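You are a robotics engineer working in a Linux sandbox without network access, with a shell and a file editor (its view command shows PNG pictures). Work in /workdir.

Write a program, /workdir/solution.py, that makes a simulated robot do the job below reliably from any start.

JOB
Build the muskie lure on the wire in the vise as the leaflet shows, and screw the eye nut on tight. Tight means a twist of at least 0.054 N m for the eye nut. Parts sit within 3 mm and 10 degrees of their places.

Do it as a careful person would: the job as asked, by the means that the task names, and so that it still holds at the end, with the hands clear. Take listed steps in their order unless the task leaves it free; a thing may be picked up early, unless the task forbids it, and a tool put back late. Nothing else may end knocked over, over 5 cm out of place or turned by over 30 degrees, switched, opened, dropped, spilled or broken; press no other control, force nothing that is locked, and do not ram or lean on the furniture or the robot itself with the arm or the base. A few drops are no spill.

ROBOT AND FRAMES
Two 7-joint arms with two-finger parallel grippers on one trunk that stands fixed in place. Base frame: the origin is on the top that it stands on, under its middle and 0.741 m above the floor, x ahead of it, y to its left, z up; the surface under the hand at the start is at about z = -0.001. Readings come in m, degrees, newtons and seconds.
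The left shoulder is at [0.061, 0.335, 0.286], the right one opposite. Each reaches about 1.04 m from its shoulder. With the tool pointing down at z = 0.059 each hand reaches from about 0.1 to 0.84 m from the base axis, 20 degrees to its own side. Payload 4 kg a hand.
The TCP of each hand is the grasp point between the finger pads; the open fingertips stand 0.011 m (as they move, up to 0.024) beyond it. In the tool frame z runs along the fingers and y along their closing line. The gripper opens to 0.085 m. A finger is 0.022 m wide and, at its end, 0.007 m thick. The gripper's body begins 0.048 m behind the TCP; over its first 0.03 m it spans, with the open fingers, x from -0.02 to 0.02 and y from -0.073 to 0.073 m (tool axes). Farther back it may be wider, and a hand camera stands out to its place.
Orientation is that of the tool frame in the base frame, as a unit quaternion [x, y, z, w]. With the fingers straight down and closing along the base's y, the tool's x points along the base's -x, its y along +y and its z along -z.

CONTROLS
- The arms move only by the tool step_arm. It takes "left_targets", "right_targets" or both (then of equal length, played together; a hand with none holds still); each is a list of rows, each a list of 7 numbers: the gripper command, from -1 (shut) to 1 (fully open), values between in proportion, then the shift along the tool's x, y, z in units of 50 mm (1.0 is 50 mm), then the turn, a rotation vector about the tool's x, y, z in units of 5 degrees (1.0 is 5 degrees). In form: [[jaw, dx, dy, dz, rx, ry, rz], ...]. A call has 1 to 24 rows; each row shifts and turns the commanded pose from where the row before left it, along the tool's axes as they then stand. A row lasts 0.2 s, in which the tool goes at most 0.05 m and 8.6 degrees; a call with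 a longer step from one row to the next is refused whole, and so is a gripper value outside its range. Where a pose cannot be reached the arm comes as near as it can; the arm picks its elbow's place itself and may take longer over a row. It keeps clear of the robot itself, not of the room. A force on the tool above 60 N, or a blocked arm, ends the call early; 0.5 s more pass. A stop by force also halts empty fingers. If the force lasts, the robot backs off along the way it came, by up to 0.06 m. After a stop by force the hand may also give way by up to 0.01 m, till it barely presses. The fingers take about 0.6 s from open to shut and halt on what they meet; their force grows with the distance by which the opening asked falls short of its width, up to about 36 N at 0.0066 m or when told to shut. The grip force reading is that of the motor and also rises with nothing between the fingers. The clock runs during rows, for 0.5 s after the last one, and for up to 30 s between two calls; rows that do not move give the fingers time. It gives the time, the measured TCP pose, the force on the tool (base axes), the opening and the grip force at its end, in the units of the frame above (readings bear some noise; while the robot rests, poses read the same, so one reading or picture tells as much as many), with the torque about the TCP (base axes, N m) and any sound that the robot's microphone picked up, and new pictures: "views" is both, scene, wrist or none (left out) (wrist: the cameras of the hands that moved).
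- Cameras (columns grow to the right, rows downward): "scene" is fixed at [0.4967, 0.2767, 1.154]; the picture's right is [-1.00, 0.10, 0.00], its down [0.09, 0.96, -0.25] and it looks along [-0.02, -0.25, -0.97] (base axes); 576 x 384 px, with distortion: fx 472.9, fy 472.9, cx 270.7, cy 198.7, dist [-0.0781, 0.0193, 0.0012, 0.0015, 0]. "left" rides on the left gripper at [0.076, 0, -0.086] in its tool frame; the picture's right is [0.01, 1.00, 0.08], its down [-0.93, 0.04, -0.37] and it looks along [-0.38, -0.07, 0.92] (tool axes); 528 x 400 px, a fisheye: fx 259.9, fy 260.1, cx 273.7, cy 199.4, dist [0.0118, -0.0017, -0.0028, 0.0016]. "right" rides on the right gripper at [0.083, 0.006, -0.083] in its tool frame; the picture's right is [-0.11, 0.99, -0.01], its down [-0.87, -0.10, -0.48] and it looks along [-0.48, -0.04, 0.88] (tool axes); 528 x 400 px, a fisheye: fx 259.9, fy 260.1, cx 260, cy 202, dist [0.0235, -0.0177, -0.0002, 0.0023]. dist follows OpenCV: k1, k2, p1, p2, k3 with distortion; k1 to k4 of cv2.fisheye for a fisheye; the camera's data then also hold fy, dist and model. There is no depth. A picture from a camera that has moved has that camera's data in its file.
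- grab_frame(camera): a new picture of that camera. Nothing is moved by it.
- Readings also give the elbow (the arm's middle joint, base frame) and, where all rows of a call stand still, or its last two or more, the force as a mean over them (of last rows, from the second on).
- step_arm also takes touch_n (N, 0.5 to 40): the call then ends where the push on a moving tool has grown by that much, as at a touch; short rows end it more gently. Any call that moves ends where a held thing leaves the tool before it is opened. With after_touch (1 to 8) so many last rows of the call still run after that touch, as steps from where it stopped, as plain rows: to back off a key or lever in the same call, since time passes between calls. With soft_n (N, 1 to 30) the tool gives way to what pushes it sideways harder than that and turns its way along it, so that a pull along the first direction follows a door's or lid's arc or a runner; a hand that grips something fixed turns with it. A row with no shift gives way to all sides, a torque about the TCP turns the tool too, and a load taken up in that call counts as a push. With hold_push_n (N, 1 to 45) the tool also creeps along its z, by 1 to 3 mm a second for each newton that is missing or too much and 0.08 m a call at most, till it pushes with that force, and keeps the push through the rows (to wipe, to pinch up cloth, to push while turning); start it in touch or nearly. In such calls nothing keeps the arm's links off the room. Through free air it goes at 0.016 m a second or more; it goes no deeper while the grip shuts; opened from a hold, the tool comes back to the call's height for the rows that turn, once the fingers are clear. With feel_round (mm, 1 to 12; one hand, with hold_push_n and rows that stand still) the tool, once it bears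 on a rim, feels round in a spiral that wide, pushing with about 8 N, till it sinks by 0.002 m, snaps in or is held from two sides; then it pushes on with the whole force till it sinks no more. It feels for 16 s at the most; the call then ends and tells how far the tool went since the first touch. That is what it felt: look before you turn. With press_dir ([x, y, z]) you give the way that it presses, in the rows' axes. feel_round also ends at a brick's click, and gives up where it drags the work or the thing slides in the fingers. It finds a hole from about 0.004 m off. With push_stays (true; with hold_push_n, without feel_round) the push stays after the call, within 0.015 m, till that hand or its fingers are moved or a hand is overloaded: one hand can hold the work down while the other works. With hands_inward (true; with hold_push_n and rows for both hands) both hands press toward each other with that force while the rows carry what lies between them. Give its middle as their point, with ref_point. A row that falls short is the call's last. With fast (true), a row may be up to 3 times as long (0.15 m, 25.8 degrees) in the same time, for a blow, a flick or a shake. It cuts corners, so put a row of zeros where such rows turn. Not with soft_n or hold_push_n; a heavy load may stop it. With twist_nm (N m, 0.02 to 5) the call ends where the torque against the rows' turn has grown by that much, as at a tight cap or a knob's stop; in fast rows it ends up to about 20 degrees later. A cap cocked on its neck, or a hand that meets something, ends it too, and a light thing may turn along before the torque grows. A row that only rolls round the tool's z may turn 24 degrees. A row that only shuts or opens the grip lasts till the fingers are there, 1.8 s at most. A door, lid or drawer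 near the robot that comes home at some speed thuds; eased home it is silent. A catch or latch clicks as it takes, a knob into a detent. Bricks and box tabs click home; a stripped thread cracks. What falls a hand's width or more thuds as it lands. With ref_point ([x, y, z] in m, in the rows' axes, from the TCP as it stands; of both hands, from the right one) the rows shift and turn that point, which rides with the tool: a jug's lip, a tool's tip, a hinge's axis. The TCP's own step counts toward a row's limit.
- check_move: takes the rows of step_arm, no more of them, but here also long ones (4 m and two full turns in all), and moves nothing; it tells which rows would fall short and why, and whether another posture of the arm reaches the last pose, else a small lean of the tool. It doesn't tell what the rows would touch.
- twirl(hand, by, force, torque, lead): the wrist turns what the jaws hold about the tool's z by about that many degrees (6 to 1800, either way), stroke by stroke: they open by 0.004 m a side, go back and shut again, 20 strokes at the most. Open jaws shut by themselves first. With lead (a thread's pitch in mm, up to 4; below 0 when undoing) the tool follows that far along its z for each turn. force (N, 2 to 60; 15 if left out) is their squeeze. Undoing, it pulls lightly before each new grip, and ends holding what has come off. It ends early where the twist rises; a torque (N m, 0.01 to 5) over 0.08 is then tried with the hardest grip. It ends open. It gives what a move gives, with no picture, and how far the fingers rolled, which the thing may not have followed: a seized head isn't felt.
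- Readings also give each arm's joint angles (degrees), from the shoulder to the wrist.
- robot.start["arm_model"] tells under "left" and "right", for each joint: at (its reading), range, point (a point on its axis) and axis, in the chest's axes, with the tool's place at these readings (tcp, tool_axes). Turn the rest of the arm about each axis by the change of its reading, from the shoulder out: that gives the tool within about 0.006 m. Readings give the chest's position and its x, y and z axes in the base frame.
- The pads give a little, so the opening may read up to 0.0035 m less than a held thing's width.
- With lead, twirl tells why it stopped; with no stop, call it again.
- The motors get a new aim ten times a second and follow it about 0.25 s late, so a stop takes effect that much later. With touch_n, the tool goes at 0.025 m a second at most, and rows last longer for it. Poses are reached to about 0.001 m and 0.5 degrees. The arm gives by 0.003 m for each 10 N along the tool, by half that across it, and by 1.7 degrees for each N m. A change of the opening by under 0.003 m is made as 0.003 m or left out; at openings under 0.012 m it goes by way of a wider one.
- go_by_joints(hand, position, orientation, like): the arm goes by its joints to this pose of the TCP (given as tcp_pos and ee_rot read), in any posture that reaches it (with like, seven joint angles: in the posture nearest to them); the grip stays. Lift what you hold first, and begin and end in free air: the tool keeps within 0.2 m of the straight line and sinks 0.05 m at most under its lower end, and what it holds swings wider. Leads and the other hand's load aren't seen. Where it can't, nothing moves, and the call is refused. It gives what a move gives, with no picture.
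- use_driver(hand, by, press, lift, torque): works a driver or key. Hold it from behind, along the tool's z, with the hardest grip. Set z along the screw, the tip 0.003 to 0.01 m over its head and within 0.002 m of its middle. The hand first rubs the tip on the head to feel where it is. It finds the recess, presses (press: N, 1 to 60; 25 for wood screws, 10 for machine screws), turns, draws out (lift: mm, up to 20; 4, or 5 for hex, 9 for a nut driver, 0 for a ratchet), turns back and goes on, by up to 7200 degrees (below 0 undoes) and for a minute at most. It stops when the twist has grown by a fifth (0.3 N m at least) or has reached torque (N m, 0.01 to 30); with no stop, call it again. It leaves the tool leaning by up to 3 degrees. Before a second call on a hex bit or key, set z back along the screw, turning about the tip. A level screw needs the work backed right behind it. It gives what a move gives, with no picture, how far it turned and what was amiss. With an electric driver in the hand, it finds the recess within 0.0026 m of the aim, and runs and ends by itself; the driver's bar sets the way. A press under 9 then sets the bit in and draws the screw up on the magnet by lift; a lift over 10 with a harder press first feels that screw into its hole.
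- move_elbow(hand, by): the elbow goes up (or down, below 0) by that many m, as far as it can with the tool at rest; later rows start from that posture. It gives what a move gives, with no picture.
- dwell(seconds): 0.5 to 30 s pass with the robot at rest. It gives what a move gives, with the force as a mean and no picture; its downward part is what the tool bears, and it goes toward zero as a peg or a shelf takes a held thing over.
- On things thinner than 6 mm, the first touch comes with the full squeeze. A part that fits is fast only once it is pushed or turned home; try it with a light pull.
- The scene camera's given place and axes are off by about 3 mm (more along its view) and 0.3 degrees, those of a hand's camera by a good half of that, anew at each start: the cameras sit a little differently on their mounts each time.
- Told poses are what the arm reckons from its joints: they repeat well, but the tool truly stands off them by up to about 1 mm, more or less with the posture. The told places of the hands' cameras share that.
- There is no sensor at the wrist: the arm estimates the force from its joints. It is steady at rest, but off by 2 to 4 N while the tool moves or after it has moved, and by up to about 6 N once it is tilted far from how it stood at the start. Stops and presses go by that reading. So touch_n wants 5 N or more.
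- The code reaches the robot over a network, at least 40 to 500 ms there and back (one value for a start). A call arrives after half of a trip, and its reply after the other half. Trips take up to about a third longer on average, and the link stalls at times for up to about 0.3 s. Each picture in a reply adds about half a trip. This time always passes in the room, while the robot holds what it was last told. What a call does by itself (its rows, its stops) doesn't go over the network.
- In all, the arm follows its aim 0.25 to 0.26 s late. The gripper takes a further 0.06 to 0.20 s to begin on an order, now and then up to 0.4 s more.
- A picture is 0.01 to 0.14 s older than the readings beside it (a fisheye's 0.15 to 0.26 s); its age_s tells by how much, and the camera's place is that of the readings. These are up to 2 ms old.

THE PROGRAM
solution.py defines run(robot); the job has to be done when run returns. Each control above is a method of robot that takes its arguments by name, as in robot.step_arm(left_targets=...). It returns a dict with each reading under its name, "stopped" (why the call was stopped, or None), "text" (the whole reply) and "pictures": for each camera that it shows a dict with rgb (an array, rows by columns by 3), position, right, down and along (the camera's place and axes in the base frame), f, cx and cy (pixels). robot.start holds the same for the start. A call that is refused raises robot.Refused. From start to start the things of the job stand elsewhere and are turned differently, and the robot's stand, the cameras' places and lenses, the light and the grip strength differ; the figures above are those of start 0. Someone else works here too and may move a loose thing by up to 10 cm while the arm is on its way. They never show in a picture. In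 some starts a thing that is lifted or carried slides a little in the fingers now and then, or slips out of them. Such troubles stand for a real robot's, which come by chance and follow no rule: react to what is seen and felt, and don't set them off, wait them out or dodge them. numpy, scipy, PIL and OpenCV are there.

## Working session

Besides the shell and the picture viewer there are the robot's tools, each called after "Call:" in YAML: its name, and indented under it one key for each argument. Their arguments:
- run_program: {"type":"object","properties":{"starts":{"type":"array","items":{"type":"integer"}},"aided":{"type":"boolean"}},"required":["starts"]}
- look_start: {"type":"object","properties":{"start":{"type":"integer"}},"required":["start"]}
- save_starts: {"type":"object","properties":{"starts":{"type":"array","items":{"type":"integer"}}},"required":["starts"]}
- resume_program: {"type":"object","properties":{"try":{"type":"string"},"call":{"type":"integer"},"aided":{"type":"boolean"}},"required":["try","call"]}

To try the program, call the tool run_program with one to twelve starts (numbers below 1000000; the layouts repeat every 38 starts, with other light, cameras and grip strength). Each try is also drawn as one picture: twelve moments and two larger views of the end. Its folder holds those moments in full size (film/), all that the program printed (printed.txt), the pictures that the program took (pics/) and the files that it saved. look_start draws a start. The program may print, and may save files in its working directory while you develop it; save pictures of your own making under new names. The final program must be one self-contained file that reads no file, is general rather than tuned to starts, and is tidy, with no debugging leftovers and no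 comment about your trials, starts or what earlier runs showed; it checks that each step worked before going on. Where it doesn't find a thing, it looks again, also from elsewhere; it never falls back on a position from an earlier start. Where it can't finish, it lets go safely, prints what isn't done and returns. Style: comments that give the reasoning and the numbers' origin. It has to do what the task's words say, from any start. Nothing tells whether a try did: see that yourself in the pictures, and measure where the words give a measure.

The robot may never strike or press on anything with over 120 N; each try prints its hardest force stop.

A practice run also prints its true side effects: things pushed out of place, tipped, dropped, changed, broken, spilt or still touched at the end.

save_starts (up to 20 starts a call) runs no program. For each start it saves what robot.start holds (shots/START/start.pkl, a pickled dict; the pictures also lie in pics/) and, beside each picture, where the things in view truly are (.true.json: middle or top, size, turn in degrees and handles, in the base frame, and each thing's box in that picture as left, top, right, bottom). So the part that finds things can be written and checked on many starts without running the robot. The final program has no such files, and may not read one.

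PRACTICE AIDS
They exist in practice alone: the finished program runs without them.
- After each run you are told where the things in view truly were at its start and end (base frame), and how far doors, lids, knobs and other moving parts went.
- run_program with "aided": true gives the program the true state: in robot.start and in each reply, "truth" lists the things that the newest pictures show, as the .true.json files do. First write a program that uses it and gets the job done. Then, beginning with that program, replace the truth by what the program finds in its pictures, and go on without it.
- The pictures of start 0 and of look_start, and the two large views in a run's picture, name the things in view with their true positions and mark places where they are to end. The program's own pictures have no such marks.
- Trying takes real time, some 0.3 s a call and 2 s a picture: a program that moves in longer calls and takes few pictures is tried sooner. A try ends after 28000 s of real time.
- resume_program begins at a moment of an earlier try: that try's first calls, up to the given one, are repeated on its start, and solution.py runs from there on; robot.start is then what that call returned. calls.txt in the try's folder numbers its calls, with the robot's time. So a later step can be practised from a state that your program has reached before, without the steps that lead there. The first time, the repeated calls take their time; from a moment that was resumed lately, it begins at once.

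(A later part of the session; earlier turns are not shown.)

```bash
cd /workdir && cat src/4_bench.py src/5_parts.py
```

```text
# ---------------------------------------------------------------- finding the fixed things

# Edges of an open pad that stand out against the room, in tool millimetres: the far side, the
# tip and its near corner. They are the pad's 22 x 7 mm, less its rounding.
PAD_EDGES = np.array([[(-10.5, 42.6, -24), (-10.5, 42.6, 5)], [(-6, 42.6, 11), (7, 42.6, 11)],
                      [(10.5, 44, 8.5), (10.5, 47.5, 8.5)], [(10.5, 49.6, 8), (10.5, 49.6, 3)]])


def mount_shift(views):
    """How far a camera sits from its told place, from where it sees its own open fingers."""
    view = views[0]
    points, normals = [], []
    for side, edge in itertools.product((1, -1), PAD_EDGES):
        points.append(np.linspace(*(MM * edge * (1, side, 1)), 8))
        pixels = view.project(apply(view.tool, points[-1]))
        normals += [side * unit(pixels[-1] - pixels[0])[::-1] * (1, -1)] * 8
    points, normals = np.vstack(points), np.array(normals)
    still = np.median([each.rgb for each in views], axis=0)   # the room blurs away, the fingers stay
    axes = np.diag([1, 1, 2]) @ view.axes @ view.tool[:3, :3]   # the error is larger along the view
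    best = np.zeros(3)
    for step, count, width in ((0.7, 10, 1.5), (0.25, 6, 1), (0.07, 5, 1)):
        tries = best + MM * step * (np.indices([2 * count + 1] * 3).reshape(3, -1).T - count) @ axes
        pixels = view.project(apply(view.tool, points - tries[:, None]))
        contrast = sample(still, pixels + width * normals) - sample(still, pixels - width * normals)
        best = tries[np.sqrt(norm(contrast, axis=-1)).mean(axis=1).argmax()]
    return frame(best)


class Bench:
    """Where the vise, the peg boards, the leaflet and the wall stand, from views from above."""

    def __init__(self, views):
        self.is_sure = min(self.find_vise(views), self.find_boards(views), self.find_leaflet(views)) > FITS
        self.find_wall(views)
        self.pegs = []

    def find_vise(self, views):
        """Its grey-blue foot has much less red than the wood, as have the arms' own feet."""
        marks = [(sx * x, sy * y, z, sx * nx, sy * ny) for sx in (-1, 1) for sy in (-1, 1)
                 for x, y, z, nx, ny in [(0.007, 0.03, 0.006, 0, -1), (0.018, 0.03, 0.006, 0, -1),
                                         (0.029, 0.03, 0.006, 0, -1), (0.035, 0.022, 0.006, -1, 0),
                                         (0.047, 0.012, 0.006, 0, -1), (0.057, 0.005, 0.006, -1, 0)]]
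        places, scores, yaws = sweep(views, (-2, 0, 1), marks, (0.5, 0, -0.005), 0.55, 0.004, range(0, 180, 6))
        feet = np.array([(0, 0, 0), *SHOULDER.values()])
        off_robot = norm((places[:, :, None] - feet)[..., :2], axis=-1).min(axis=-1) > 0.1
        rough, _ = best_of(places, scores, yaws, off_robot)
        self.vise, _, share = fit_pose(views, VISE_SHAPE, rough, 1.0, (4, 4, 5, 0, 0, 4, 5))
        return share

    def find_boards(self, views):
        """One lies at each end of the vise, paler than its own shadow or yellower than the table."""
        fits = {1: [], -1: []}
        for mix, size in itertools.product([(1, 1, 0), (0, 2.5, -1.5)], (0.96, 1.04)):
            places, scores, yaws = sweep(views, mix, rectangle_marks(scaled(BOARD_BOX, size)),
                                         self.vise[:3, 3], 0.36, 0.005, range(0, 180, 4))
            for end in fits:
                rough, _ = best_of(places, scores, yaws, end * apply(inv(self.vise), places)[..., 0] > 0.1)
                fits[end] += [fit_pose(views, BOARD_SHAPE, rough @ turn("z", yaw), size, (5, 5, 0, 0, 0, 4, 4), (6, 4, 2))
                              for yaw in (0, 90)]
        self.boards, sizes, shares = zip(*(max(each, key=lambda fit: fit[2]) for each in fits.values()))
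        self.size = np.mean(sizes)
        return min(shares)

    def find_leaflet(self, views):
        """A white card, so bluer than all round it, that leans back from the vise."""
        found = []
        for size in (0.92, 0.96, 1.0, 1.04, 1.08):
            width, depth, height = size * corners(LEAFLET_BOX).max(axis=0)
            marks = [(t * width, k * depth, k * height, 0, 1 - 2 * k)
                     for t in np.linspace(-0.9, 0.9, 9) for k in (0, 1)]
            marks += 2 * [(s * width, k * depth, k * height, -s, 0) for s in (-1, 1) for k in (0.15, 0.5, 0.85)]
            places, scores, yaws = sweep(views, (-1, 0, 1.6), marks, self.vise[:3, 3], 0.6, 0.008, range(0, 360, 3))
            away = places - self.vise[:3, 3]
            behind = away[..., 1] * np.cos(np.radians(yaws)) > away[..., 0] * np.sin(np.radians(yaws))
            found.append((*best_of(places, scores, yaws, behind), size))
        pose, _, size = max(found, key=lambda one: one[1])
        pose, size, share = fit_pose(views, LEAFLET_SHAPE, pose, size, (8, 8, 0, 0, 0, 2, 2), (5, 3, 2))
        self.leaflet = scaled(pose, size)
        return share

    def peg(self, views, foot):
        """A peg's box. It is a tall one if a line darker than both its sides shows over a short one's top."""
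        line = apply(foot, np.outer(np.linspace(SHORT_PEG + 4, TALL_PEG - 3, 8), MM * UP))
        total, weights = 0, 0
        for view in (view for view in views if self.shows(view, line).all()):
            pixels = view.project(line)
            beside = 2.5 * unit(pixels[-1] - pixels[0])[::-1] * (1, -1)
            tries = pixels + np.linspace(-0.6, 0.6, 5)[:, None, None] * beside
            left, middle, right = (sample(view.tints, tries + k * beside)[..., 2] for k in (-1, 0, 1))
            weight = norm(pixels[-1] - pixels[0]) ** 2
            total += weight * np.median(np.minimum(left, right) - middle, axis=1).max()
            weights += weight
        return foot @ box(1.5, 1.5, (0, TALL_PEG if total >= weights * FAINT / 5 else SHORT_PEG))

    def find_wall(self, views):
        """The table meets the darker wall behind the leaflet. The vise is bolted on square to it."""
        back = self.vise[:3, 1] * np.sign(self.vise[:3, 1] @ self.leaflet[:3, 1])
        marks = [(0, y, 0, -1, 0) for y in np.linspace(-0.7, 0.7, 60)]
        self.wall, _ = best_of(*sweep(views, (0, 1, 0), marks, self.vise[:3, 3] + 0.57 * back, 0.03, 0.008,
                                      bearing(back) + np.arange(-2, 3)))

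    def refine(self, views_by_hand):
        """Fit the vise, the boards and a small turn of each camera to all views together. The turn
        is about the fingertips, where mount_shift has already put things right. Gives the turns."""
        shapes, rough = [VISE_SHAPE, BOARD_SHAPE, BOARD_SHAPE], [self.vise, *self.boards]

        def unpack(values):
            poses = [moved(pose, (x, y, values[0], 0, 0, yaw))
                     for pose, (x, y, yaw) in zip(rough, values[2:11].reshape(3, 3))]
            turns = [moved(np.eye(4), (0, 0, 0, *by)) for by in values[11:].reshape(2, 3)]
            return poses, self.size * (1 + values[1] / 100), dict(zip(views_by_hand, turns))

        def sights_at(values):
            poses, size, turns = unpack(values)
            return [(view, shape, view.tool @ turns[hand].T @ inv(view.tool) @ scaled(pose, size))
                    for hand, views in views_by_hand.items() for view in views
                    for shape, pose in zip(shapes, poses)]

        values, _ = fit_outlines(sights_at, [4, 3] + [3, 3, 2] * 3 + [0.2] * 6, (4, 3, 2, 2, 2))
        (self.vise, *self.boards), self.size, turns = unpack(values)
        return turns

    def add_details(self, views):
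        self.find_leaflet(views)
        self.pegs = [self.peg(views, scaled(board, self.size) @ shift(MM * x, MM * y))
                     for board in self.boards for x, y in PEG_PLACES]

    @property
    def table(self):
        return self.vise[2, 3]

    @property
    def middle(self):
        """The middle of the work, with x across the table towards the wall."""
        return frame(self.vise[:3, 3], self.wall[:3, :3])

    @property
    def tip(self):
        return apply(scaled(self.vise, self.size), WIRE_HEIGHT * MM * UP)

    def ground(self, places, overhang=2 * MM):
        """The points on the table, a board or the vise's foot that lie under `places`."""
        heights = np.full(np.shape(places)[:-1], self.table)
        for pose, slab in [(self.vise, VISE_TABS), (self.vise, VISE_FOOT), *((b, BOARD_BOX) for b in self.boards)]:
            slab = scaled(pose, self.size) @ slab
            over = abs(apply(inv(grown(slab, overhang)), places)[..., :2]).max(axis=-1) < 1
            heights[over] = corners(slab)[:, 2].max()
        return places * np.array([1, 1, 0]) + heights[..., None] * UP

    def depth_of(self, points, margin):
        """How far the deepest point lies under the ground, with a `margin` taken off each step."""
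        return (self.ground(points, -margin) - points)[:, 2].max()

    def is_by_step(self, points):
        return self.ground(points, 3 * MM)[:, 2].max() > self.ground(points, -3 * MM)[:, 2].min()

    def shows(self, view, points):
        """Whether points are in a picture, and behind neither the leaflet nor the robot's posts."""
        screens = np.vstack([[self.leaflet @ LEAFLET_BOX], TRUNK_BOXES[:5], COLUMN_BOXES])
        return view.sees(points) & ~hidden(points, view.eye, grown(screens, 2 * MM))

    def boxes(self):
        """All fixed obstacles, each grown by what its place may be off."""
        vise, boards = scaled(self.vise, self.size), [scaled(board, self.size) for board in self.boards]
        return np.array([shift(z=self.table) @ box(2000, 2000, (-500, 0)),
                         *(vise @ VISE_BOXES), grown(vise @ WIRE_BOX, MM),
                         *(board @ BOARD_BOX for board in boards),
                         *(grown(peg, MM) for peg in self.pegs),
                         *grown([self.leaflet @ LEAFLET_BOX, self.leaflet @ LEAFLET_STAND], MM),
                         self.wall @ box((-30, 500), 2000, 2000)])



# ---------------------------------------------------------------- finding the parts
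# By `likeness`, parts rate 0.5 to 0.9 from near by, and knots, bolts and shadows stay under 0.45.
# From farther off the two overlap between these bounds.
LIKE_ENOUGH, DOUBTFUL = 0.45, (0.28, 0.55)


def lattice(*lines):
    return np.stack(np.meshgrid(*lines, indexing="ij"), axis=-1)


def bore_shows(view, part, shifts):
    """From -1 to 1: whether a mouth of the bore that faces the camera is darker than its lip."""
    facing = part.pose[:3, 2] @ unit(view.eye - part.pose[:3, 3])
    mouth = apply(part.model @ shift(z=part.kind.height * (facing > 0)), lathe((4.5, 0), (0.5, 0))[::3])
    lip, hole = np.hsplit(sample(view.tints, view.project(mouth + shifts[:, None]))[..., 2], 2)
    return facing ** 4 * np.clip((lip - hole) / FAINT - 1, -1, 1).mean(axis=1)


def likeness(views, part, shifts=np.zeros((1, 3))):
    """How well a part fits the pictures at each of some small shifts, up to about 1: across its
    outline the tint has to change towards the part's own, and there has to be an edge."""
    total, count = np.zeros(len(shifts)), 8   # a speck of a few pixels proves little
    tint = part.kind.tint
    trust = min(1.2 * norm(tint), 0.6)   # pale metal takes on the tint of what it mirrors
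    for view, (group, inward) in itertools.product(views, zip(part.kind.shape, (1, -1))):
        points, _, normals = view.outline([group], part.model)
        if len(points):
            pixels = view.project(points + shifts[:, None])
            reach = inward * normals * np.clip(1.2 * MM * view.focal[0] / norm(points[0] - view.eye), 1.5, 2.5)
            across, along = (sample(view.tints, pixels - step) - sample(view.tints, pixels + step)
                             for step in (reach, reach[:, ::-1] * (1, -1)))
            towards = across[..., :2] @ unit(tint) / (norm(across[..., :2], axis=-1) + norm(tint) / 5)
            edge = across ** 2 @ (4, 4, 1) / ((across ** 2 + 4 * along ** 2) @ (4, 4, 1) + FAINT ** 2)
            total += (trust * towards + (1 - trust) * edge).sum(axis=1)
            total += 0.15 * len(points) * bore_shows(view, part, shifts)
            count += len(points)
    return total / count


def likeliest(fits):
    return max(fits, key=lambda fit: fit[0], default=(0, None))


def fitted(views, part, spread, reaches):
    return Part(part.kind, fit_pose(views, part.kind.shape, part.pose, part.size, spread, reaches)[0], part.size)


def resting(kind, lean, size, place):
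    """A part lying with its middle over a place, at all yaws that look different."""
    yaws = 1 if lean % 180 == 0 and not kind.is_flat else 180 if kind.reversible else 360
    tipped = turn("x" if kind in PROPELLERS else "y", lean)
    for yaw in range(0, yaws, 15 if kind.length < 0.04 else 8):
        part = Part(kind, turn("z", yaw) @ tipped @ shift(z=-size * kind.height / 2), size)
        yield part.moved_by(frame(place - part.bottom * UP))


def polish(views, bench, part):
    """Likeness and part after fitting the outline. By a step, a part may lean on its edge."""
    level = fitted(views, part, (1.5, 1.5, 0, 0, 0, 6, 2), (3, 2, 2))
    fits = [(likeness(views, level)[0] - 0.15 * (bench.depth_of(level.points, 5 * MM) > 5 * MM), level)]
    if bench.is_by_step(part.points):
        for reaches in (4, 3), (3, 2):
            part = fitted(views, part, (2, 2, 2, 12, 12, 6, 1), reaches)
            part = part.moved_by(shift(z=bench.depth_of(part.points, MM)))
        part = fitted(views, part, (1.5, 1.5, 0, 0, 0, 3, 1), (2, 2))
        fits.append((likeness(views, part)[0] - 0.02, part))   # more freedom always fits a little better
    return likeliest(fits)


def match(views, bench, kind, place):
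    """Likeness and part for the best fit near a place, in the four nearest views that show it."""
    line = np.arange(-1, 1.01, 0.1) * max(0.015, kind.length / 3)
    place, fits = bench.ground(place), []
    shifts = bench.ground(place + lattice(line, line, [0]).reshape(-1, 3)) - place
    views = sorted((view for view in views if bench.shows(view, place[None])[0]),
                   key=lambda view: norm(view.eye - place))[:4]
    for lean in kind.rests:
        rough = []
        for part in resting(kind, lean, bench.size, place):
            scores = likeness(views, part, shifts)
            rough.append((scores.max(), part.moved_by(frame(shifts[scores.argmax()]))))
        score, part = polish(views, bench, likeliest(rough)[1])
        fits.append((score - 0.02 * kind.rests.index(lean), part))   # in doubt, it lies the usual way
    return likeliest(fits)


class Map:
    """The views laid flat on the table, in cells of 2 mm: from its front edge, a quarter of a metre
    before the vise, to `back` behind the vise and `aside` beside it."""

    def __init__(self, views, bench, back, aside):
        self.views, self.bench, self.layers = views, bench, []
        cells = lattice(np.arange(-0.25, back, 0.002), np.arange(-aside, aside, 0.002), [0])
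        self.places = bench.ground(apply(bench.middle, cells[:, :, 0]))
        lifted = self.places + 6 * MM * UP   # about the middle of the small parts
        for view in views:
            weight = np.float32(bench.shows(view, lifted) / norm(lifted - view.eye, axis=-1) ** 5)
            if weight.any():
                pixels = np.float32(view.project(lifted))
                tints = sample(view.tints, pixels)[..., :2]
                self.layers.append((view, pixels, tints - np.median(tints[weight > 0], axis=0), weight))

    def suspects(self, kind, known, count=7):
        """Small patches that have more of a part's tint than what is round them."""
        total, weights = 0, 1.0
        for view, pixels, tints, weight in self.layers:
            taken = cv2.dilate(view.cover(part.points for part in known), np.ones((5, 5)))
            weight = weight * (1 - sample(taken, pixels))
            total, weights = total + weight * (tints @ np.float32(kind.tint)), weights + weight
        disc = cv2.getStructuringElement(cv2.MORPH_ELLIPSE, (21, 21) if kind.width > 20 else (13, 13))
        excess = cv2.morphologyEx(cv2.GaussianBlur(total / weights, (0, 0), 0.7), cv2.MORPH_TOPHAT, disc)
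        excess = cv2.GaussianBlur(excess, (0, 0), kind.length / 0.008)
        peaks = excess == cv2.dilate(excess, np.ones((9, 9)))
        return self.places[peaks][np.argsort(-excess[peaks])[:count]]

    def candidates(self, kind, known):
        """Likeness and part for each fit away from the `known` parts, the likeliest first."""
        fits = [match(self.views, self.bench, kind, place) for place in self.suspects(kind, known)]
        hulls = [inv(grown(other.hull, 2 * MM)) for other in known]
        return sorted((fit for fit in fits if all(abs(apply(hull, fit[1].middle)).max() > 1 for hull in hulls)),
                      key=lambda fit: -fit[0])


def fit_in_hand(views, held):
    """The share of its outline that fits, and a held part as it now sits in the tool frame. The
    pads leave it free only to slide between them and to swing about the closing line. They hide
    most of its outline, so an end that faces the camera is fitted along with it."""
    pivot, sight = frame(held.pinch()), unit(apply(inv(views[-1].tool), views[-1].eye) - held.middle)
    facing = held.pose[:3, 2] @ sight
    shape = held.kind.shape + held.kind.face(facing > 0) * int(abs(facing) > 0.6)

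    length = sum(len(view.outline(shape, view.tool @ held.model)[0]) for view in views)

    def fit(slide):
        def part_at(by):
            return held.moved_by(frame(MM * slide * np.cross(sight, (0, 1, 0))) @ moved(pivot, by) @ inv(pivot))

        by, share = fit_outlines(lambda by: [(view, shape, view.tool @ part_at(by).model) for view in views],
                                 (1.2, 0.4, 1.2, 1.5, 2, 2), (5, 4, 3, 2))
        # It mostly stays as it was taken, and a short outline finds edges in any background.
        return share - abs(slide) / 100 * (1 + 80 / (1 + length)), part_at(by)

    return likeliest(fit(slide) for slide in (0, 2, -2, 4, -4, 7, -7, 10, -10))


def fit_lure(views, bench, stack):
    """The share of their outlines that fits, and how far the vise and the parts on its wire are
    seen from where they were thought to be."""
    sights = []
    for view in views:
        for part in sorted(stack, key=lambda part: norm(part.middle - view.eye)):
            sights.append((view, part.kind.shape, part.model))
            view = view.without(part)
        sights.append((view, VISE_SHAPE, scaled(bench.vise, bench.size)))
    by, share = fit_outlines(lambda by: [(view, shape, frame(MM * by) @ model) for view, shape, model in sights],
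                             (1.2, 1.2, 1.5), (6, 4, 3, 2))
    return share, MM * by


def fit_on_wire(views, part, others):
    """How plainly a part shows in its place on the wire, and the part at the yaw that it has there."""
    for other in others:
        views = [view.without(other) if other.pose[2, 3] > part.pose[2, 3] else view for view in views]
    shifts = MM * lattice((-1, 0, 1), (-1, 0, 1), (-2, 0, 2)).reshape(-1, 3)
    part = max((part.spun(yaw) for yaw in range(0, 180 if part.kind.is_flat else 1, 5)),
               key=lambda spun: likeness(views, spun, shifts).max())
    pose, _, share = fit_pose(views, part.kind.shape + part.kind.face(upper=True), part.pose, part.size,
                              (1, 1, 1, 0, 0, 4, 0), (5, 3, 2))
    score = (2 * share + likeness(views, Part(part.kind, pose, part.size))[0]) / 3
    return score, part.spun(turn_between(part.pose, pose)[2])
```

```bash
cd /workdir && cat src/6_arm.py
```

```text
# ---------------------------------------------------------------- moving an arm
OPEN = 0.085
OVER_PARTS = 0.095   # the body, standing on a board, is the tallest loose thing
STRAINED = 10        # cost of a move by a joint's limit or with a swinging wrist; easy ones cost 0 to 3


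def way_cost(start, goal):
    return abs(goal - start).max() / 120


class Arm:
    """One arm. `scene` holds the newest readings and knows what is in the way."""

    def __init__(self, scene, hand):
        self.scene, self.hand = scene, hand
        self.jaw = 1.0
        self.mount_error = np.eye(4)
        self.camera = None    # pose of the camera in the tool frame
        self.held = None      # a Part, with its pose in the tool frame
        self.rest = None      # joint angles at which it is out of the other arm's way

    def reading(self, name):
        return np.array(self.scene.readings[f"{self.hand}_{name}"])

    @property
    def pose(self):
        return frame(self.reading("tcp_pos"), Rotation.from_quat(self.reading("ee_rot")).as_matrix())

    @property
    def joints(self):
        return self.reading("joint angles")

    @property
    def opening(self):
        return float(self.reading("opening"))

    @property
    def parked(self):
        return abs(self.joints - self.rest)[:4].max() < 10

    @property
    def outfit(self):
        """The hand's boxes and its load's, in the tool frame."""
        return np.array([*hand_boxes(self.opening), *([self.held.hull] if self.held else [])])

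    @property
    def pad_corners(self):
        return np.vstack([corners(pad) for pad in self.pose @ finger_boxes(self.opening)[:2]])

    def boxes(self, joints):
        return np.vstack([forward(self.hand, joints)[0] @ hand_boxes(self.opening), link_boxes(self.hand, joints)])

    def obstacles(self, **options):
        """What is in the way once the other arm has parked."""
        other = self.scene.other(self)
        return np.vstack([self.scene.obstacles(**options), other.boxes(other.rest)])

    # ---- straight moves

    def rows(self, goals, step=0.04):
        """Rows from the measured pose through `goals`. Starting from the measured pose makes up
        for whatever the last move fell short."""
        rows, start = [], self.pose
        for goal in goals:
            way, swing = (goal - start)[:3, 3], turn_between(start, goal)
            count = int(max(norm(way) / step, norm(swing) / 8)) + 1
            for k in range(count):
                axes = start[:3, :3] @ Rotation.from_rotvec(swing * k / count, degrees=True).as_matrix()
                rows.append([self.jaw, *(way @ axes / count / 0.05).tolist(), *(swing / count / 5).tolist()])
            start = goal
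        return rows

    def still(self, count):
        return [[self.jaw, 0, 0, 0, 0, 0, 0]] * count

    def play(self, rows, **options):
        """Gives the last reply. Only a guarded move may end early."""
        for first in range(0, len(rows), 24):
            reply = self.scene.call("step_arm", **{f"{self.hand}_targets": rows[first:first + 24]}, **options)
            if reply["stopped"] and "touch_n" not in options:
                raise Trouble(f"the {self.hand} arm was stopped: {reply['stopped']}")
            if reply["stopped"]:
                break
        return reply

    def move(self, *goals, step=0.03):
        self.play(self.rows(goals, step))

    def feel_to(self, goal, step=0.004, newtons=7):
        """Move slowly; tells whether something was touched on the way."""
        return bool(self.play(self.rows([goal], step), touch_n=newtons)["stopped"])

    def ease_to(self, goal):
        """Sink in tiny steps; tells whether the hand landed on something. The arm gives half a
        millimetre to a newton and its readings show that, so 2 mm of lag is a touch of 4 N, finer
        than the force estimate and too light to shift a part in the fingers."""
        start = self.pose[2, 3]
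        rows = self.rows([goal], step=1.3 * MM)
        for done, row in enumerate(rows, 1):
            self.play([row])
            lag = self.pose[2, 3] - start - (goal[2, 3] - start) * done / len(rows)
            if lag > 2 * MM:
                self.move(shift(z=lag) @ self.pose)
                return True
        return False

    def grip(self, opening):
        self.jaw = float(np.clip(2 * opening / OPEN - 1, -1, 1))
        self.scene.call("step_arm", **{f"{self.hand}_targets": self.still(2)})

    def let_go(self):
        self.grip(self.opening + 0.008)
        self.held = None

    def view(self, reply):
        return View(reply["pictures"][self.hand], self.pose, self.opening, self.mount_error)

    def look(self):
        """A picture is a quarter of a second old, so the hand rests first."""
        return self.view(self.play(self.still(2), views="wrist"))

    # ---- choosing postures

    def reach(self, poses, hand, obstacles):
        """How awkward it is to go through `poses` by straight moves, and the joint angles to begin
        with. The cost is infinite where the arm falls short or would touch something."""
        options = np.array([postures(self.hand, pose) for pose in poses])
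        room = joint_room(options).min(axis=0)
        sweeps = np.nan_to_num(abs(np.diff(options, axis=0))).max(axis=(0, 2), initial=0)
        costs = np.maximum(25 - room, 0) / 8 + abs(options[0, :, 2]) / 25 + sweeps / 40
        costs += STRAINED * ((room < 5) | (sweeps > 60))
        usable = [k for k in np.argsort(costs) if room[k] > 2 and sweeps[k] < 120]
        clearance, tops = np.inf, heights_of(obstacles)[1]
        for pose in poses[::-1] if usable else []:
            # What lies wholly under the hand, as the surface that it picks from, does not count.
            clearance = min(clearance, gap(pose @ hand, obstacles[tops > heights_of(pose @ hand)[0].min()]))
            if clearance < 0.5 * MM:
                return np.inf, None
        best = np.inf, None
        for k in itertools.takewhile(lambda k: costs[k] < best[0], usable):
            beside = min(link_gap(self.hand, joints, obstacles[1:]) for joints in options[:, k])
            if beside > 0 and costs[k] + 8 * np.exp(-beside / 0.008) < best[0]:
                best = costs[k] + 8 * np.exp(-beside / 0.008), options[0, k]
        return best[0] + 8 * np.exp(-clearance / 0.004), best[1]

    def viewpoint(self, eye, target):
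        """Cost and joint angles for looking from `eye` at `target`, over the fingers."""
        wanted = apply(frame(axes=self.camera[:3, :3]) @ turn("x", 8), UP)
        obstacles, best = self.obstacles(in_transit=True), (np.inf, None)
        for heading, tilt in itertools.product(range(0, 360, 20), range(-15, 76, 15)):
            tool = pointing(heading, tilt)
            off = np.degrees(np.arccos(min(unit(target - eye) @ apply(tool, wanted), 1)))
            if off < 25:
                tool[:3, 3] = eye - apply(tool, self.camera[:3, 3])
                cost, joints = self.reach([tool], grown(hand_boxes(OPEN), 0.012), obstacles)
                if joints is not None and cost + off / 15 + way_cost(self.joints, joints) < best[0]:
                    best = cost + off / 15 + way_cost(self.joints, joints), joints
        return best

    # ---- long moves

    def route(self, start, goal):
        """Joint angles from `start` to `goal` with straight legs in joint space between them, or None."""
        other = self.scene.other(self)
        obstacles = np.vstack([self.scene.obstacles(in_transit=True), other.boxes(other.joints)])
        hand = self.outfit

        def clearances(joints):
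            return (gap(forward(self.hand, joints)[0] @ hand, obstacles),
                    link_gap(self.hand, joints, obstacles[1:]))

        def free(a, b, room):
            steps = np.linspace(a, b, int(abs(a - b).max() / 1.5) + 2)
            for joints in (*steps[4::8], *steps):
                from_end = min(abs(joints - start).max(), abs(joints - goal).max())
                share = min(from_end / 40, 1)   # the arm needs less room while it leaves or nears an end
                if (clearances(joints) < slack * (1 - share) + room * share).any():
                    return False
            return True

        slack = np.minimum(clearances(start), 0) - 2 * MM   # the boxes are generous, so they may overlap now
        if free(start, goal, 0.02):
            return [start, goal]
        # Try detours that raise the upper arm and the forearm: short ones, wilder ones, then tighter ones.
        random = self.scene.random
        for room, wild in itertools.product((0.02, 0.005), (5, 15, 30, 50)):
            shares = np.sort(random.random((150, 2, 1)) ** [[2], [0.5]], axis=1)
            vias = start + shares * (goal - start) + wild * random.normal(size=(150, 2, 7)) * (1, .3, .3, .5, 1, 1, 1)
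            vias -= random.random((150, 1, 7)) * (0, 20, 0, 35, 0, 0, 0)
            routes = [[start, *pair, goal] for pair in np.clip(vias, JOINT_LOW + 8, JOINT_HIGH - 8)]
            for route in sorted(routes, key=lambda legs: norm(np.diff(legs, axis=0), axis=1).sum()):
                if all(free(a, b, room) for a, b in itertools.pairwise(route)):
                    return route
        return None

    def travel(self, goal):
        """go_by_joints may stray on a long way, so it gets short pieces. Where it refuses one,
        rows trace the same path."""
        route = self.route(self.joints, goal)
        if route is None and self.rest is not None:   # from high up, most places are easy to get to
            legs = self.route(self.joints, self.rest), self.route(self.rest, goal)
            route = all(legs) and legs[0] + legs[1][1:]
        if not route:
            raise NoWay(f"the {self.hand} arm finds no free way")
        for a, b in itertools.pairwise(route):
            stops = np.linspace(a, b, int(abs(a - b).max() / (35 if self.held else 50)) + 2)
            for last, joints in itertools.pairwise(stops):
                tool = forward(self.hand, joints)[0]
                try:
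                    reply = self.scene.call("go_by_joints", hand=self.hand, position=tool[:3, 3].tolist(),
                                          orientation=Rotation.from_matrix(tool[:3, :3]).as_quat().tolist(),
                                          like=joints.tolist())
                except self.scene.robot.Refused:
                    self.move(*(forward(self.hand, q)[0] for q in np.linspace(last, joints, 9)[1:]))
                    continue
                if reply["stopped"]:
                    raise Trouble(f"the {self.hand} arm was stopped: {reply['stopped']}")

    def rise(self):
        """Up, till the hand and its load are over all loose things and clear of the wire. A hand
        that reaches under something backs out first."""
        bench, pose = self.scene.bench, self.pose
        lift = bench.table + OVER_PARTS + 0.02 - heights_of(pose @ self.outfit)[0].min()
        if norm(pose[:2, 3] - bench.tip[:2]) < 0.07 and pose[2, 3] > bench.table + SEAT_HEIGHT * MM:
            lift = max(lift, bench.tip[2] + 0.065 - pose[2, 3])
        if lift < 0.005:
            return

        def clearance(start):
            return min(gap(shift(z=z) @ start @ self.outfit, self.scene.obstacles()) for z in np.arange(lift, 0, -0.01))

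        backed = pose @ shift(z=-0.04)
        if clearance(pose) < min(clearance(backed), 0) - 2 * MM:
            self.move(backed, step=0.015)
            return self.rise()
        self.move(shift(z=lift) @ pose, step=0.02)

    def choose_rest(self):
        """The hand high over the other arm's reach, and swung outward as far as the wall allows."""
        options = [np.array([heading * SIDE[self.hand], 12, 0, 40, 0, 95, 0]) * JOINT_SIGNS[self.hand]
                   for heading in range(60, -61, -10)]
        self.rest = max(options, key=lambda joints: gap(self.boxes(joints)[:-2], self.scene.obstacles()))

    def park(self):
        if not self.parked:
            self.travel(self.rest)



# ---------------------------------------------------------------- knowing what is where
UNSEEN = box(2000, 2000, (-500, 190))   # keeps the hands over the leaflet till it has been found
# Rings of places to look down on, as (across, along) the table from the vise, each with how far it
# shows the table. The first holds all that was laid out; a dropped part rolls. Tins stand farther back.
RINGS = [((0.3, 0.48), [(0.1, -0.3), (0.1, -0.1), (0.1, 0.1), (0.1, 0.3),
                        (-0.1, 0.3), (-0.1, 0.1), (-0.1, -0.1), (-0.1, -0.3)]),
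         ((0.44, 0.68), [(0, -0.5), (0.3, -0.35), (0.25, 0), (0.3, 0.35), (0, 0.5), (-0.22, 0.2), (-0.22, -0.2)]),
         ((0.44, 0.78), [(0, -0.7), (0.35, -0.6), (0, -0.2), (0, 0.2), (0.35, 0.6), (0, 0.7)])]
# Plain parts are sought first; their places are then ruled out for those that could be taken for them.
PLAINEST = [BODY, HEAD, GREEN_BEAD, COPPER_PROPELLER, NUT, BRASS_BEAD, STEEL_PROPELLER]


class Scene:
    """The robot's newest readings and all that its cameras have found."""

    def __init__(self, robot):
        self.robot, self.readings = robot, robot.start
        self.arms = {hand: Arm(self, hand) for hand in SIDE}
        self.random = np.random.default_rng(0)
        self.bench = None
        self.loose = []   # parts that lie about
        self.stack = []   # parts on the wire

    def call(self, control, **arguments):
        self.readings = getattr(self.robot, control)(**arguments)
        return self.readings

    def other(self, arm):
        return next(each for each in self.arms.values() if each is not arm)

    def obstacles(self, but=None, in_transit=False):
        """All that an arm must not touch, with the table first."""
        boxes = [*(self.bench.boxes() if self.bench else [UNSEEN]), *TRUNK_BOXES, *COLUMN_BOXES,
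                 *(grown(part.hull, MM) for part in self.loose + self.stack if part is not but)]
        if in_transit:
            boxes[0] = shift(z=OVER_PARTS) @ boxes[0]
        return np.array(boxes)

    def place_of(self, number):
        """A part of the lure where it belongs. The leaflet's view from above has the propellers
        along the vise."""
        height = SEAT_HEIGHT * MM + sum(kind.height for kind in LURE[:number])
        if LURE[number] is NUT:
            height = (WIRE_HEIGHT - NUT_MOUTH) * MM
        return Part(LURE[number], self.bench.vise @ shift(z=height * self.bench.size), self.bench.size)

    def go(self, arm, joints):
        """Only one arm works at a time."""
        self.other(arm).park()
        arm.travel(joints)

    def first_look(self, views, aside):
        """Both hands look inward, back and far ahead from about their starting height. Together
        with the starting views that shows all within reach, and each camera in three rolls."""
        for x, heading, tilt in ((0.40, -90, 0), (0.40, 0, 0), (0.56, 0, 45)):
            for arm in sorted(self.arms.values(), key=lambda arm: arm.pose[1, 3] * SIDE[arm.hand]):
                side = SIDE[arm.hand]
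                arm.travel(postures(arm.hand, shift(x, aside * side, 0.44) @ pointing(heading * side, tilt))[0])
                views[arm.hand].append(arm.look())

    def correct_cameras(self, views, errors):
        for hand, arm in self.arms.items():
            arm.mount_error = errors[hand] @ arm.mount_error
            arm.camera = arm.mount_error @ inv(views[hand][0].tool) @ views[hand][0].told
            for view in views[hand]:
                view.correct(arm.mount_error)

    def look_from(self, arm, eye, target):
        """A list with the view, or an empty one if the arm can't get its camera there."""
        _, joints = arm.viewpoint(eye, target)
        if joints is None:
            return []
        try:
            self.go(arm, joints)
        except NoWay:
            return []
        return [arm.look()]

    def look_down_on(self, ring):
        """Each hand's views from over the wire's height; the better placed arm takes each spot."""
        def cost(arm, spot):
            return arm.viewpoint(spot + 0.37 * UP, spot)[0] + 3 * norm(spot - SHOULDER[arm.hand])

        spots = apply(self.bench.middle, [(*spot, 0) for spot in ring])
        chosen = [min(self.arms.values(), key=lambda arm: cost(arm, spot)) for spot in spots]
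        return {arm.hand: [view for spot, best in zip(spots, chosen) if best is arm
                           for view in self.look_from(arm, spot + 0.37 * UP, spot)]
                for arm in sorted(self.arms.values(), key=lambda arm: arm.parked)}

    def look_round(self, target, aside, height):
        """Two slanting views of a place, from the handiest sides."""
        over = target * (1, 1, 0) + (self.bench.table + height) * UP
        eyes = [over + apply(turn("z", heading), (aside, 0, 0)) for heading in range(0, 360, 45)]
        options = sorted(itertools.product(self.arms.values(), eyes),
                         key=lambda option: option[0].viewpoint(option[1], target)[0] + 2 * option[0].parked)
        return list(itertools.islice((view for arm, eye in options for view in self.look_from(arm, eye, target)), 2))

    def look_at_lure(self, number):
        return self.look_round(self.place_of(number).middle, 0.19, 0.3)

    def search(self, views, extent, vacant=()):
        """Add the missing parts that show to the loose ones. A doubtful one gets a closer look."""
        table = Map(views, self.bench, *extent)
        for kind in sorted(self.missing(), key=PLAINEST.index):
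            for score, part in table.candidates(kind, [*self.stack, *self.loose, *vacant])[:2]:
                if DOUBTFUL[0] < score < DOUBTFUL[1]:
                    score, part = match(self.look_round(part.middle, 0.08, 0.24) + views, self.bench, kind, part.middle)
                if score > LIKE_ENOUGH:
                    self.loose.append(part)
                    break

    def survey(self):
        """Find the fixed things, how the cameras sit, and the parts."""
        views = {hand: [arm.view(self.robot.start)] for hand, arm in self.arms.items()}
        for aside in (0.16, 0.34):
            self.first_look(views, aside)
            self.correct_cameras(views, {hand: mount_shift(views[hand]) for hand in views})
            bench = Bench(sum(views.values(), []))
            if bench.is_sure:
                break
        else:
            raise Trouble("the vise, the boards or the leaflet are not to be seen")
        self.bench = bench
        self.correct_cameras(views, bench.refine(views))
        for arm in self.arms.values():
            arm.choose_rest()
        for hand, near in self.look_down_on(RINGS[0][1]).items():
            views[hand] += near
        self.correct_cameras(views, bench.refine(views))
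        bench.add_details(sum(views.values(), []))
        self.search(sum(views.values(), []), RINGS[0][0])

    def missing(self):
        """Kinds of the parts that are neither on the wire nor known to lie about."""
        return list((Counter(LURE) - Counter(part.kind for part in self.stack + self.loose)).elements())

    def find_parts(self, vacant):
        """Look for all loose parts anew, in ever wider rings, but not where `vacant` ones were."""
        views, found = [], []
        for (extent, ring), enough in zip(RINGS, (0.6, 0.45, 0.3)):
            views += sum(self.look_down_on(ring).values(), [])
            self.loose = found
            self.search(views, extent, vacant)
            # The next one may have slipped onto the wire: the likelier, the more table is without it.
            if LURE[len(self.stack)] in self.missing():
                self.note_if_seated(self.look_at_lure(len(self.stack)), enough)
            if not self.missing():
                return

    def sight_wire(self, views):
        """The wire's tip as these views show it. Each posture of an arm is off by its own
        millimetre, so the place is taken anew before each approach."""
        share, offset = fit_lure(views, self.bench, self.stack)
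        offset = offset * (share > FITS)
        self.bench.vise = shift(*offset[:2]) @ self.bench.vise
        for part in self.stack:
            part.pose = shift(*offset[:2]) @ part.pose
        return self.bench.tip + offset[2] * UP

    def note_if_seated(self, views, enough):
        """Add the next part to the stack if it shows plainly enough in its place; tells whether it does."""
        score, part = fit_on_wire(views, self.place_of(len(self.stack)), self.stack)
        if score > enough:
            self.stack.append(part)
        return score > enough
```

```bash
cd /workdir && cat src/7_plan.py
```

```text
# ---------------------------------------------------------------- planning
STAND_OFF = 0.04   # from here a part shows whole over the fingertips
SWAY = 0.02        # to either side; seen from both, the wire's distance is good to half a millimetre
AWKWARD = 10       # cost of a plan from which a second grip is worth the trouble
TILTS = (0, 12, -12, 25, -25, 35, -35, 44, -44, 53, 57, 61, 70)   # beyond them the hand meets the table


class Bite(NamedTuple):
    """How far a part goes in from the pads' lower side and from their tips, and how much wider
    than it the jaws come down, in millimetres; and how far the hand leans sideways."""
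    inside: float
    deep: float
    play: float
    cost: float
    roll: float = 0


FULL_BITE = Bite(11, 11, 7, 0)   # the pads are 22 mm wide
# For tight corners. A negative `inside` counts from the other side; 2.5 mm still hold 10 N.
SMALL_BITES = [Bite(11, 11, 4, 1), Bite(11, 3, 4, 2), Bite(3.5, 11, 4, 2), Bite(-3.5, 11, 4, 2),
               *(Bite(inside, 2.5, 4, 4 + abs(roll) / 2, roll) for roll in (0, 12, -12) for inside in (2.5, -2.5))]


class Grip(NamedTuple):
    """A way to take a part."""
    arm: Arm
    heading: float   # as for `pointing`, but counted from the heading that is square to the part
    tilt: float
    pinch: int
    bite: Bite
    cost: float = np.inf
    joints: np.ndarray = None   # over the part


class Way(NamedTuple):
    """A way onto the wire: the joint angles over it, the part's yaw and where it is let go."""
    cost: float
    joints: np.ndarray
    yaw: float
    height: float


def cheapest(plans):
    return min(plans, key=lambda plan: plan.cost, default=None)


def grasp_of(part, grip):
    """The tool's pose on a part. The part goes as deep between the pads as the bite asks and
    as their lowest corner leaves room for."""
    square = part.pose[:3, 1] if part.kind.is_flat else np.cross(part.pose[:3, 2] + (0.01, 0, 0), UP)
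    tool = frame(part.pinch(grip.pinch)) @ pointing(bearing(square) + 90 + grip.heading, grip.tilt)
    tool = tool @ turn("x", grip.bite.roll)
    steep = np.sqrt(abs(tool[2, 0:3:2]) + 1e-6)   # the steeper edge can keep the wider margin
    room = (tool[2, 3] - part.bottom) / MM
    inside, deep = MM * np.clip(room / steep.sum() / steep, 1.5, np.abs(grip.bite[:2]))
    side = np.sign(grip.bite.inside) * (1 if grip.tilt >= 0 else -1)
    across = apply(inv(tool), part.points)[:, 1]
    return tool @ shift(side * (11 * MM - inside), (across.min() + across.max()) / 2, deep - fingertip(part.width))


def span_of(part, tool, bite=FULL_BITE):
    """The opening with which the jaws pass a part."""
    return min(np.ptp(part.points @ tool[:3, 1]) + bite.play * MM, OPEN)


def skew_of(part, tool):
    """Degrees between the closing line and the lines along which a part can be squeezed."""
    return np.degrees(np.arccos(min(norm(tool[:3, 1] @ part.pose[:3, :3] * np.floor(part.kind.across)), 1)))


def squeezed(part, tool, pinch):
    """A part in the tool frame once the pads have centred it and turned it to suit them."""
    part = part.moved_by(inv(tool))
    taken = part.pose[:3, :3] @ unit(part.pose[1, :3] * part.kind.across)
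    swing = Rotation.from_quat([*np.cross(taken, (0, 1, 0)), 1 + taken[1]]).as_matrix()
    return part.moved_by(frame(part.pinch(pinch) * (1, 0, 1), swing) @ frame(-part.pinch(pinch)))


def upright_tilt(held):
    """The tool's tilt at which a held part stands upright."""
    return np.degrees(np.arctan2(held.pose[0, 2], -held.pose[2, 2]))


def is_held_by_ends(held):
    return abs(held.pose[1, 2]) > 0.5


def holding_at(held, place, yaw):
    """The tool's pose that has a held part upright with its lower mouth at a place."""
    return frame(place) @ turn("z", yaw) @ inv(held.pose)


class Planner(Scene):
    """Chooses the arm, the grip and the way for each part, by trying them all on the boxes."""

    def __init__(self, robot):
        super().__init__(robot)
        self.misses = []   # grasps that did not work, and are tried again only for want of others

    def way_in(self, grasp):
        """Poses from over the loose things to a grasp."""
        near = grasp @ shift(z=-STAND_OFF)
        return [shift(z=max(self.bench.table + OVER_PARTS + 0.05 - near[2, 3], 0.02)) @ near, near, grasp]

    def rated(self, part, grip, obstacles):
        """The grip with its cost and joint angles. The pads may touch what the part lies on."""
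        grasp = grasp_of(part, grip)
        hand = np.vstack([hand_boxes(span_of(part, grasp, grip.bite)), finger_boxes(part.width)[:2]])
        lifted = [shift(z=0.12) @ grasp] if part.bottom < self.bench.table + SEAT_HEIGHT * MM else []
        over_surface = shift(z=1.5 * MM + max(self.bench.depth_of(part.points, 5 * MM), 0))
        cost, joints = grip.arm.reach(self.way_in(over_surface @ grasp) + lifted, hand, obstacles)
        cost += grip.bite.cost + 2 * (grip.pinch > 0) + skew_of(part, grasp) / 6
        cost += 4 * sum(are_close(grasp, miss, 0.015, 20) for miss in self.misses)
        return grip._replace(cost=cost, joints=joints)

    def grips(self, part, but, pinch=0, bite=FULL_BITE, step=15, tilts=TILTS):
        """All grips of one style with which a part can be taken and lifted."""
        for arm in self.arms.values():
            obstacles = arm.obstacles(but=but)
            for heading, tilt in itertools.product(range(0, 360, step), tilts):
                grip = self.rated(part, Grip(arm, heading, tilt, pinch, bite), obstacles)
                if grip.joints is not None:
                    yield grip

    def any_grip(self, part):
        """The safest grip for merely moving a part, or None. One that stands on its head needs
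        a tilted grip, or the hand could not swing far enough to lay it down."""
        best = None
        for pinch, bite in itertools.product(range(len(part.kind.pinches)), [FULL_BITE, *SMALL_BITES]):
            if best is None or best.cost > bite.cost + 2 * (pinch > 0) + 3:
                tilts = TILTS if bite.inside > 0 else range(-12, 13, 3)
                grips = [grip._replace(cost=grip.cost + abs(grip.tilt - 50 * (lean_of(part.pose) > 135)) / 25)
                         for grip in self.grips(part, part, pinch, bite, tilts=tilts)]
                best = cheapest(grips + [best] * bool(best))
        return best

    def ways(self, arm, held, but=None):
        """All ways to put a held part onto the wire. It is led down as far as the hand can go."""
        obstacles, hand = arm.obstacles(but=but), hand_boxes(span_of(held, np.eye(4)))
        tip, seat = self.bench.tip, self.place_of(len(self.stack)).pose
        falls = np.minimum((0.002, 0.018, 0.035, 0.05, 0.09, 0.13), max(tip[2] - 0.008 - seat[2, 3], 0))
        for yaw in bearing(seat[:3, 0]) + np.arange(0, 360, 180 if held.kind in PROPELLERS else 15):
            for fall in np.unique(falls):
                poses = [holding_at(held, (*tip[:2], z), yaw) for z in np.linspace(tip[2] + 0.025, seat[2, 3] + fall, 3)]
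                sways = [poses[0] @ shift(y=y) for y in (0, -SWAY, SWAY)] * (held.kind is NUT)
                cost, joints = arm.reach([*sways, *poses, poses[-1] @ shift(z=-STAND_OFF)], hand, obstacles)
                if joints is not None:
                    yield Way(cost + (fall / 0.04) ** 2, joints, yaw, seat[2, 3] + fall)
                    if cost < 3:
                        break

    def best_grip(self, part, known_ways):
        """The grip that does best on the table, on the way and at the wire, or None. The ways
        at the wire depend only on how the part is turned in the hand, so they are kept."""
        plans = []
        for grip in self.grips(part, part):
            grasp = grasp_of(part, grip)
            held = squeezed(part, grasp, grip.pinch)
            tilt = upright_tilt(held)
            if skew_of(part, grasp) < 20 and abs(tilt) < 95 and not is_held_by_ends(held):
                key = grip.arm, round(tilt / 3), grip.heading % 180 * part.kind.is_flat
                if key not in known_ways:
                    known_ways[key] = list(self.ways(grip.arm, held, but=part))
                off = abs(tilt - part.kind.best_tilt) / 25
                cost = grip.cost + (4 * off ** 2 if part.kind is NUT else off)
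                plans += [grip._replace(cost=cost + way.cost + 2 * way_cost(grip.joints, way.joints))
                          for way in known_ways[key]]
        return min(plans, key=lambda grip: grip.cost + way_cost(grip.arm.joints, grip.joints) / 2, default=None)

    def blade_grip(self, propeller, goal):
        """A grip whose jaws pass a blade of a propeller on the wire and stand in line with `goal`,
        and the stand-in for that blade on which it is reckoned; or None, None. Only the pads' upper
        corner takes it, two thirds of the way out, which keeps them off the parts above."""
        bite = Bite(-5, 4, (span_of(propeller, goal.pose) - span_of(goal, goal.pose)) / MM + FULL_BITE.play, 0)
        blades = [goal.moved_by(frame(end * goal.kind.length / 3 * goal.model[:3, 0])) for end in (1, -1)]
        return min(((grip, blade) for blade in blades for grip in self.grips(blade, propeller, bite=bite, step=180)),
                   key=lambda plan: plan[0].cost + plan[0].arm.parked, default=(None, None))

    def is_shut_in_later(self, part):
        """Whether the lure, as it will stand at this part's turn, overhangs it or leaves no easy grip."""
        lure = [self.place_of(number) for number in range(LURE.index(part.kind))]
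        if not lure or norm(part.middle[:2] - self.bench.tip[:2]) > 0.1:
            return False
        column = np.array([shift(z=z) @ part.hull for z in np.arange(0, 0.25, 0.01)])
        if gap(column, np.array([other.hull for other in lure])) < 3 * MM:
            return True
        stack, self.stack = self.stack, lure
        easy = any(grip.cost < AWKWARD / 2 for grip in self.grips(part, part))
        self.stack = stack
        return not easy

    def free_spots(self):
        """Places with a hand's room round them, the handiest for both arms first. The table ends
        0.23 m before the vise and 0.75 m beside it, and tins stand in its back corner."""
        obstacles, chosen = self.obstacles()[1:], []
        spots = apply(self.bench.middle, lattice(np.arange(-0.15, 0.3, 0.02), np.arange(-0.5, 0.5, 0.02), [0]))
        for spot in sorted(spots.reshape(-1, 3), key=lambda spot: norm(spot[:2] - (0.42, 0))):
            if (len(chosen) < 5 and all(norm(spot - other) > 0.12 for other in chosen)
                    and gap(frame(spot) @ box(20, 20, (0, 200))[None], obstacles) > 0.045):
                chosen.append(spot)
        return chosen

    def plan_setting_down(self, arm):
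        """The held part where it is best laid for its next grip, and the joint angles over that."""
        held, known_ways, plans = arm.held, {}, []
        obstacles, hand = arm.obstacles(), hand_boxes(arm.opening + 0.008)
        is_next = held.kind is LURE[len(self.stack)]
        # Only a swing about the closing line can bring the part to a lean at which it rests.
        leans = held.kind.rests[:1 if held.kind in PROPELLERS else 2]
        tilts = {(upright_tilt(held) + sign * lean + 180) % 360 - 180 for lean in leans for sign in (-1, 1)}
        swings = [turn("y", tilt) for tilt in tilts if min(TILTS) - 5 < tilt < max(TILTS) + 5]
        if is_held_by_ends(held):   # then the hand leans sideways, and the part tips the rest of the way
            swings = turn("x", [55, -55])
        for spot in self.free_spots():
            for swing in swings:
                onward = None
                for heading in range(0, 360, 30):
                    there = held.moved_by(pointing(heading, 0) @ swing)
                    there = there.moved_by(frame(spot - (*there.middle[:2], there.bottom)))
                    tool = there.pose @ inv(held.pose)
                    # Pads that reach lower than the part let it fall the last few millimetres.
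                    tool = shift(z=np.clip(spot[2] - heights_of(tool @ hand)[0].min(), 0, 0.015) + 2 * MM) @ tool
                    cost, joints = arm.reach([shift(z=0.13) @ tool, *self.way_in(tool)], hand, obstacles)
                    if joints is not None:
                        if onward is None or held.kind.is_flat or lean_of(there.pose) > 5:
                            grip = is_next and self.best_grip(there, known_ways)
                            onward = grip.cost if grip else 50 * is_next + lean_of(there.pose) / 20
                        plans.append((2 * onward + cost + way_cost(arm.joints, joints), there, tool, joints))
            if any(plan[0] < 2 * AWKWARD for plan in plans):
                break
        if not plans:
            raise Trouble(f"there is no place to lay the {held.kind.name} down")
        return min(plans, key=lambda plan: plan[0])[1:]
```

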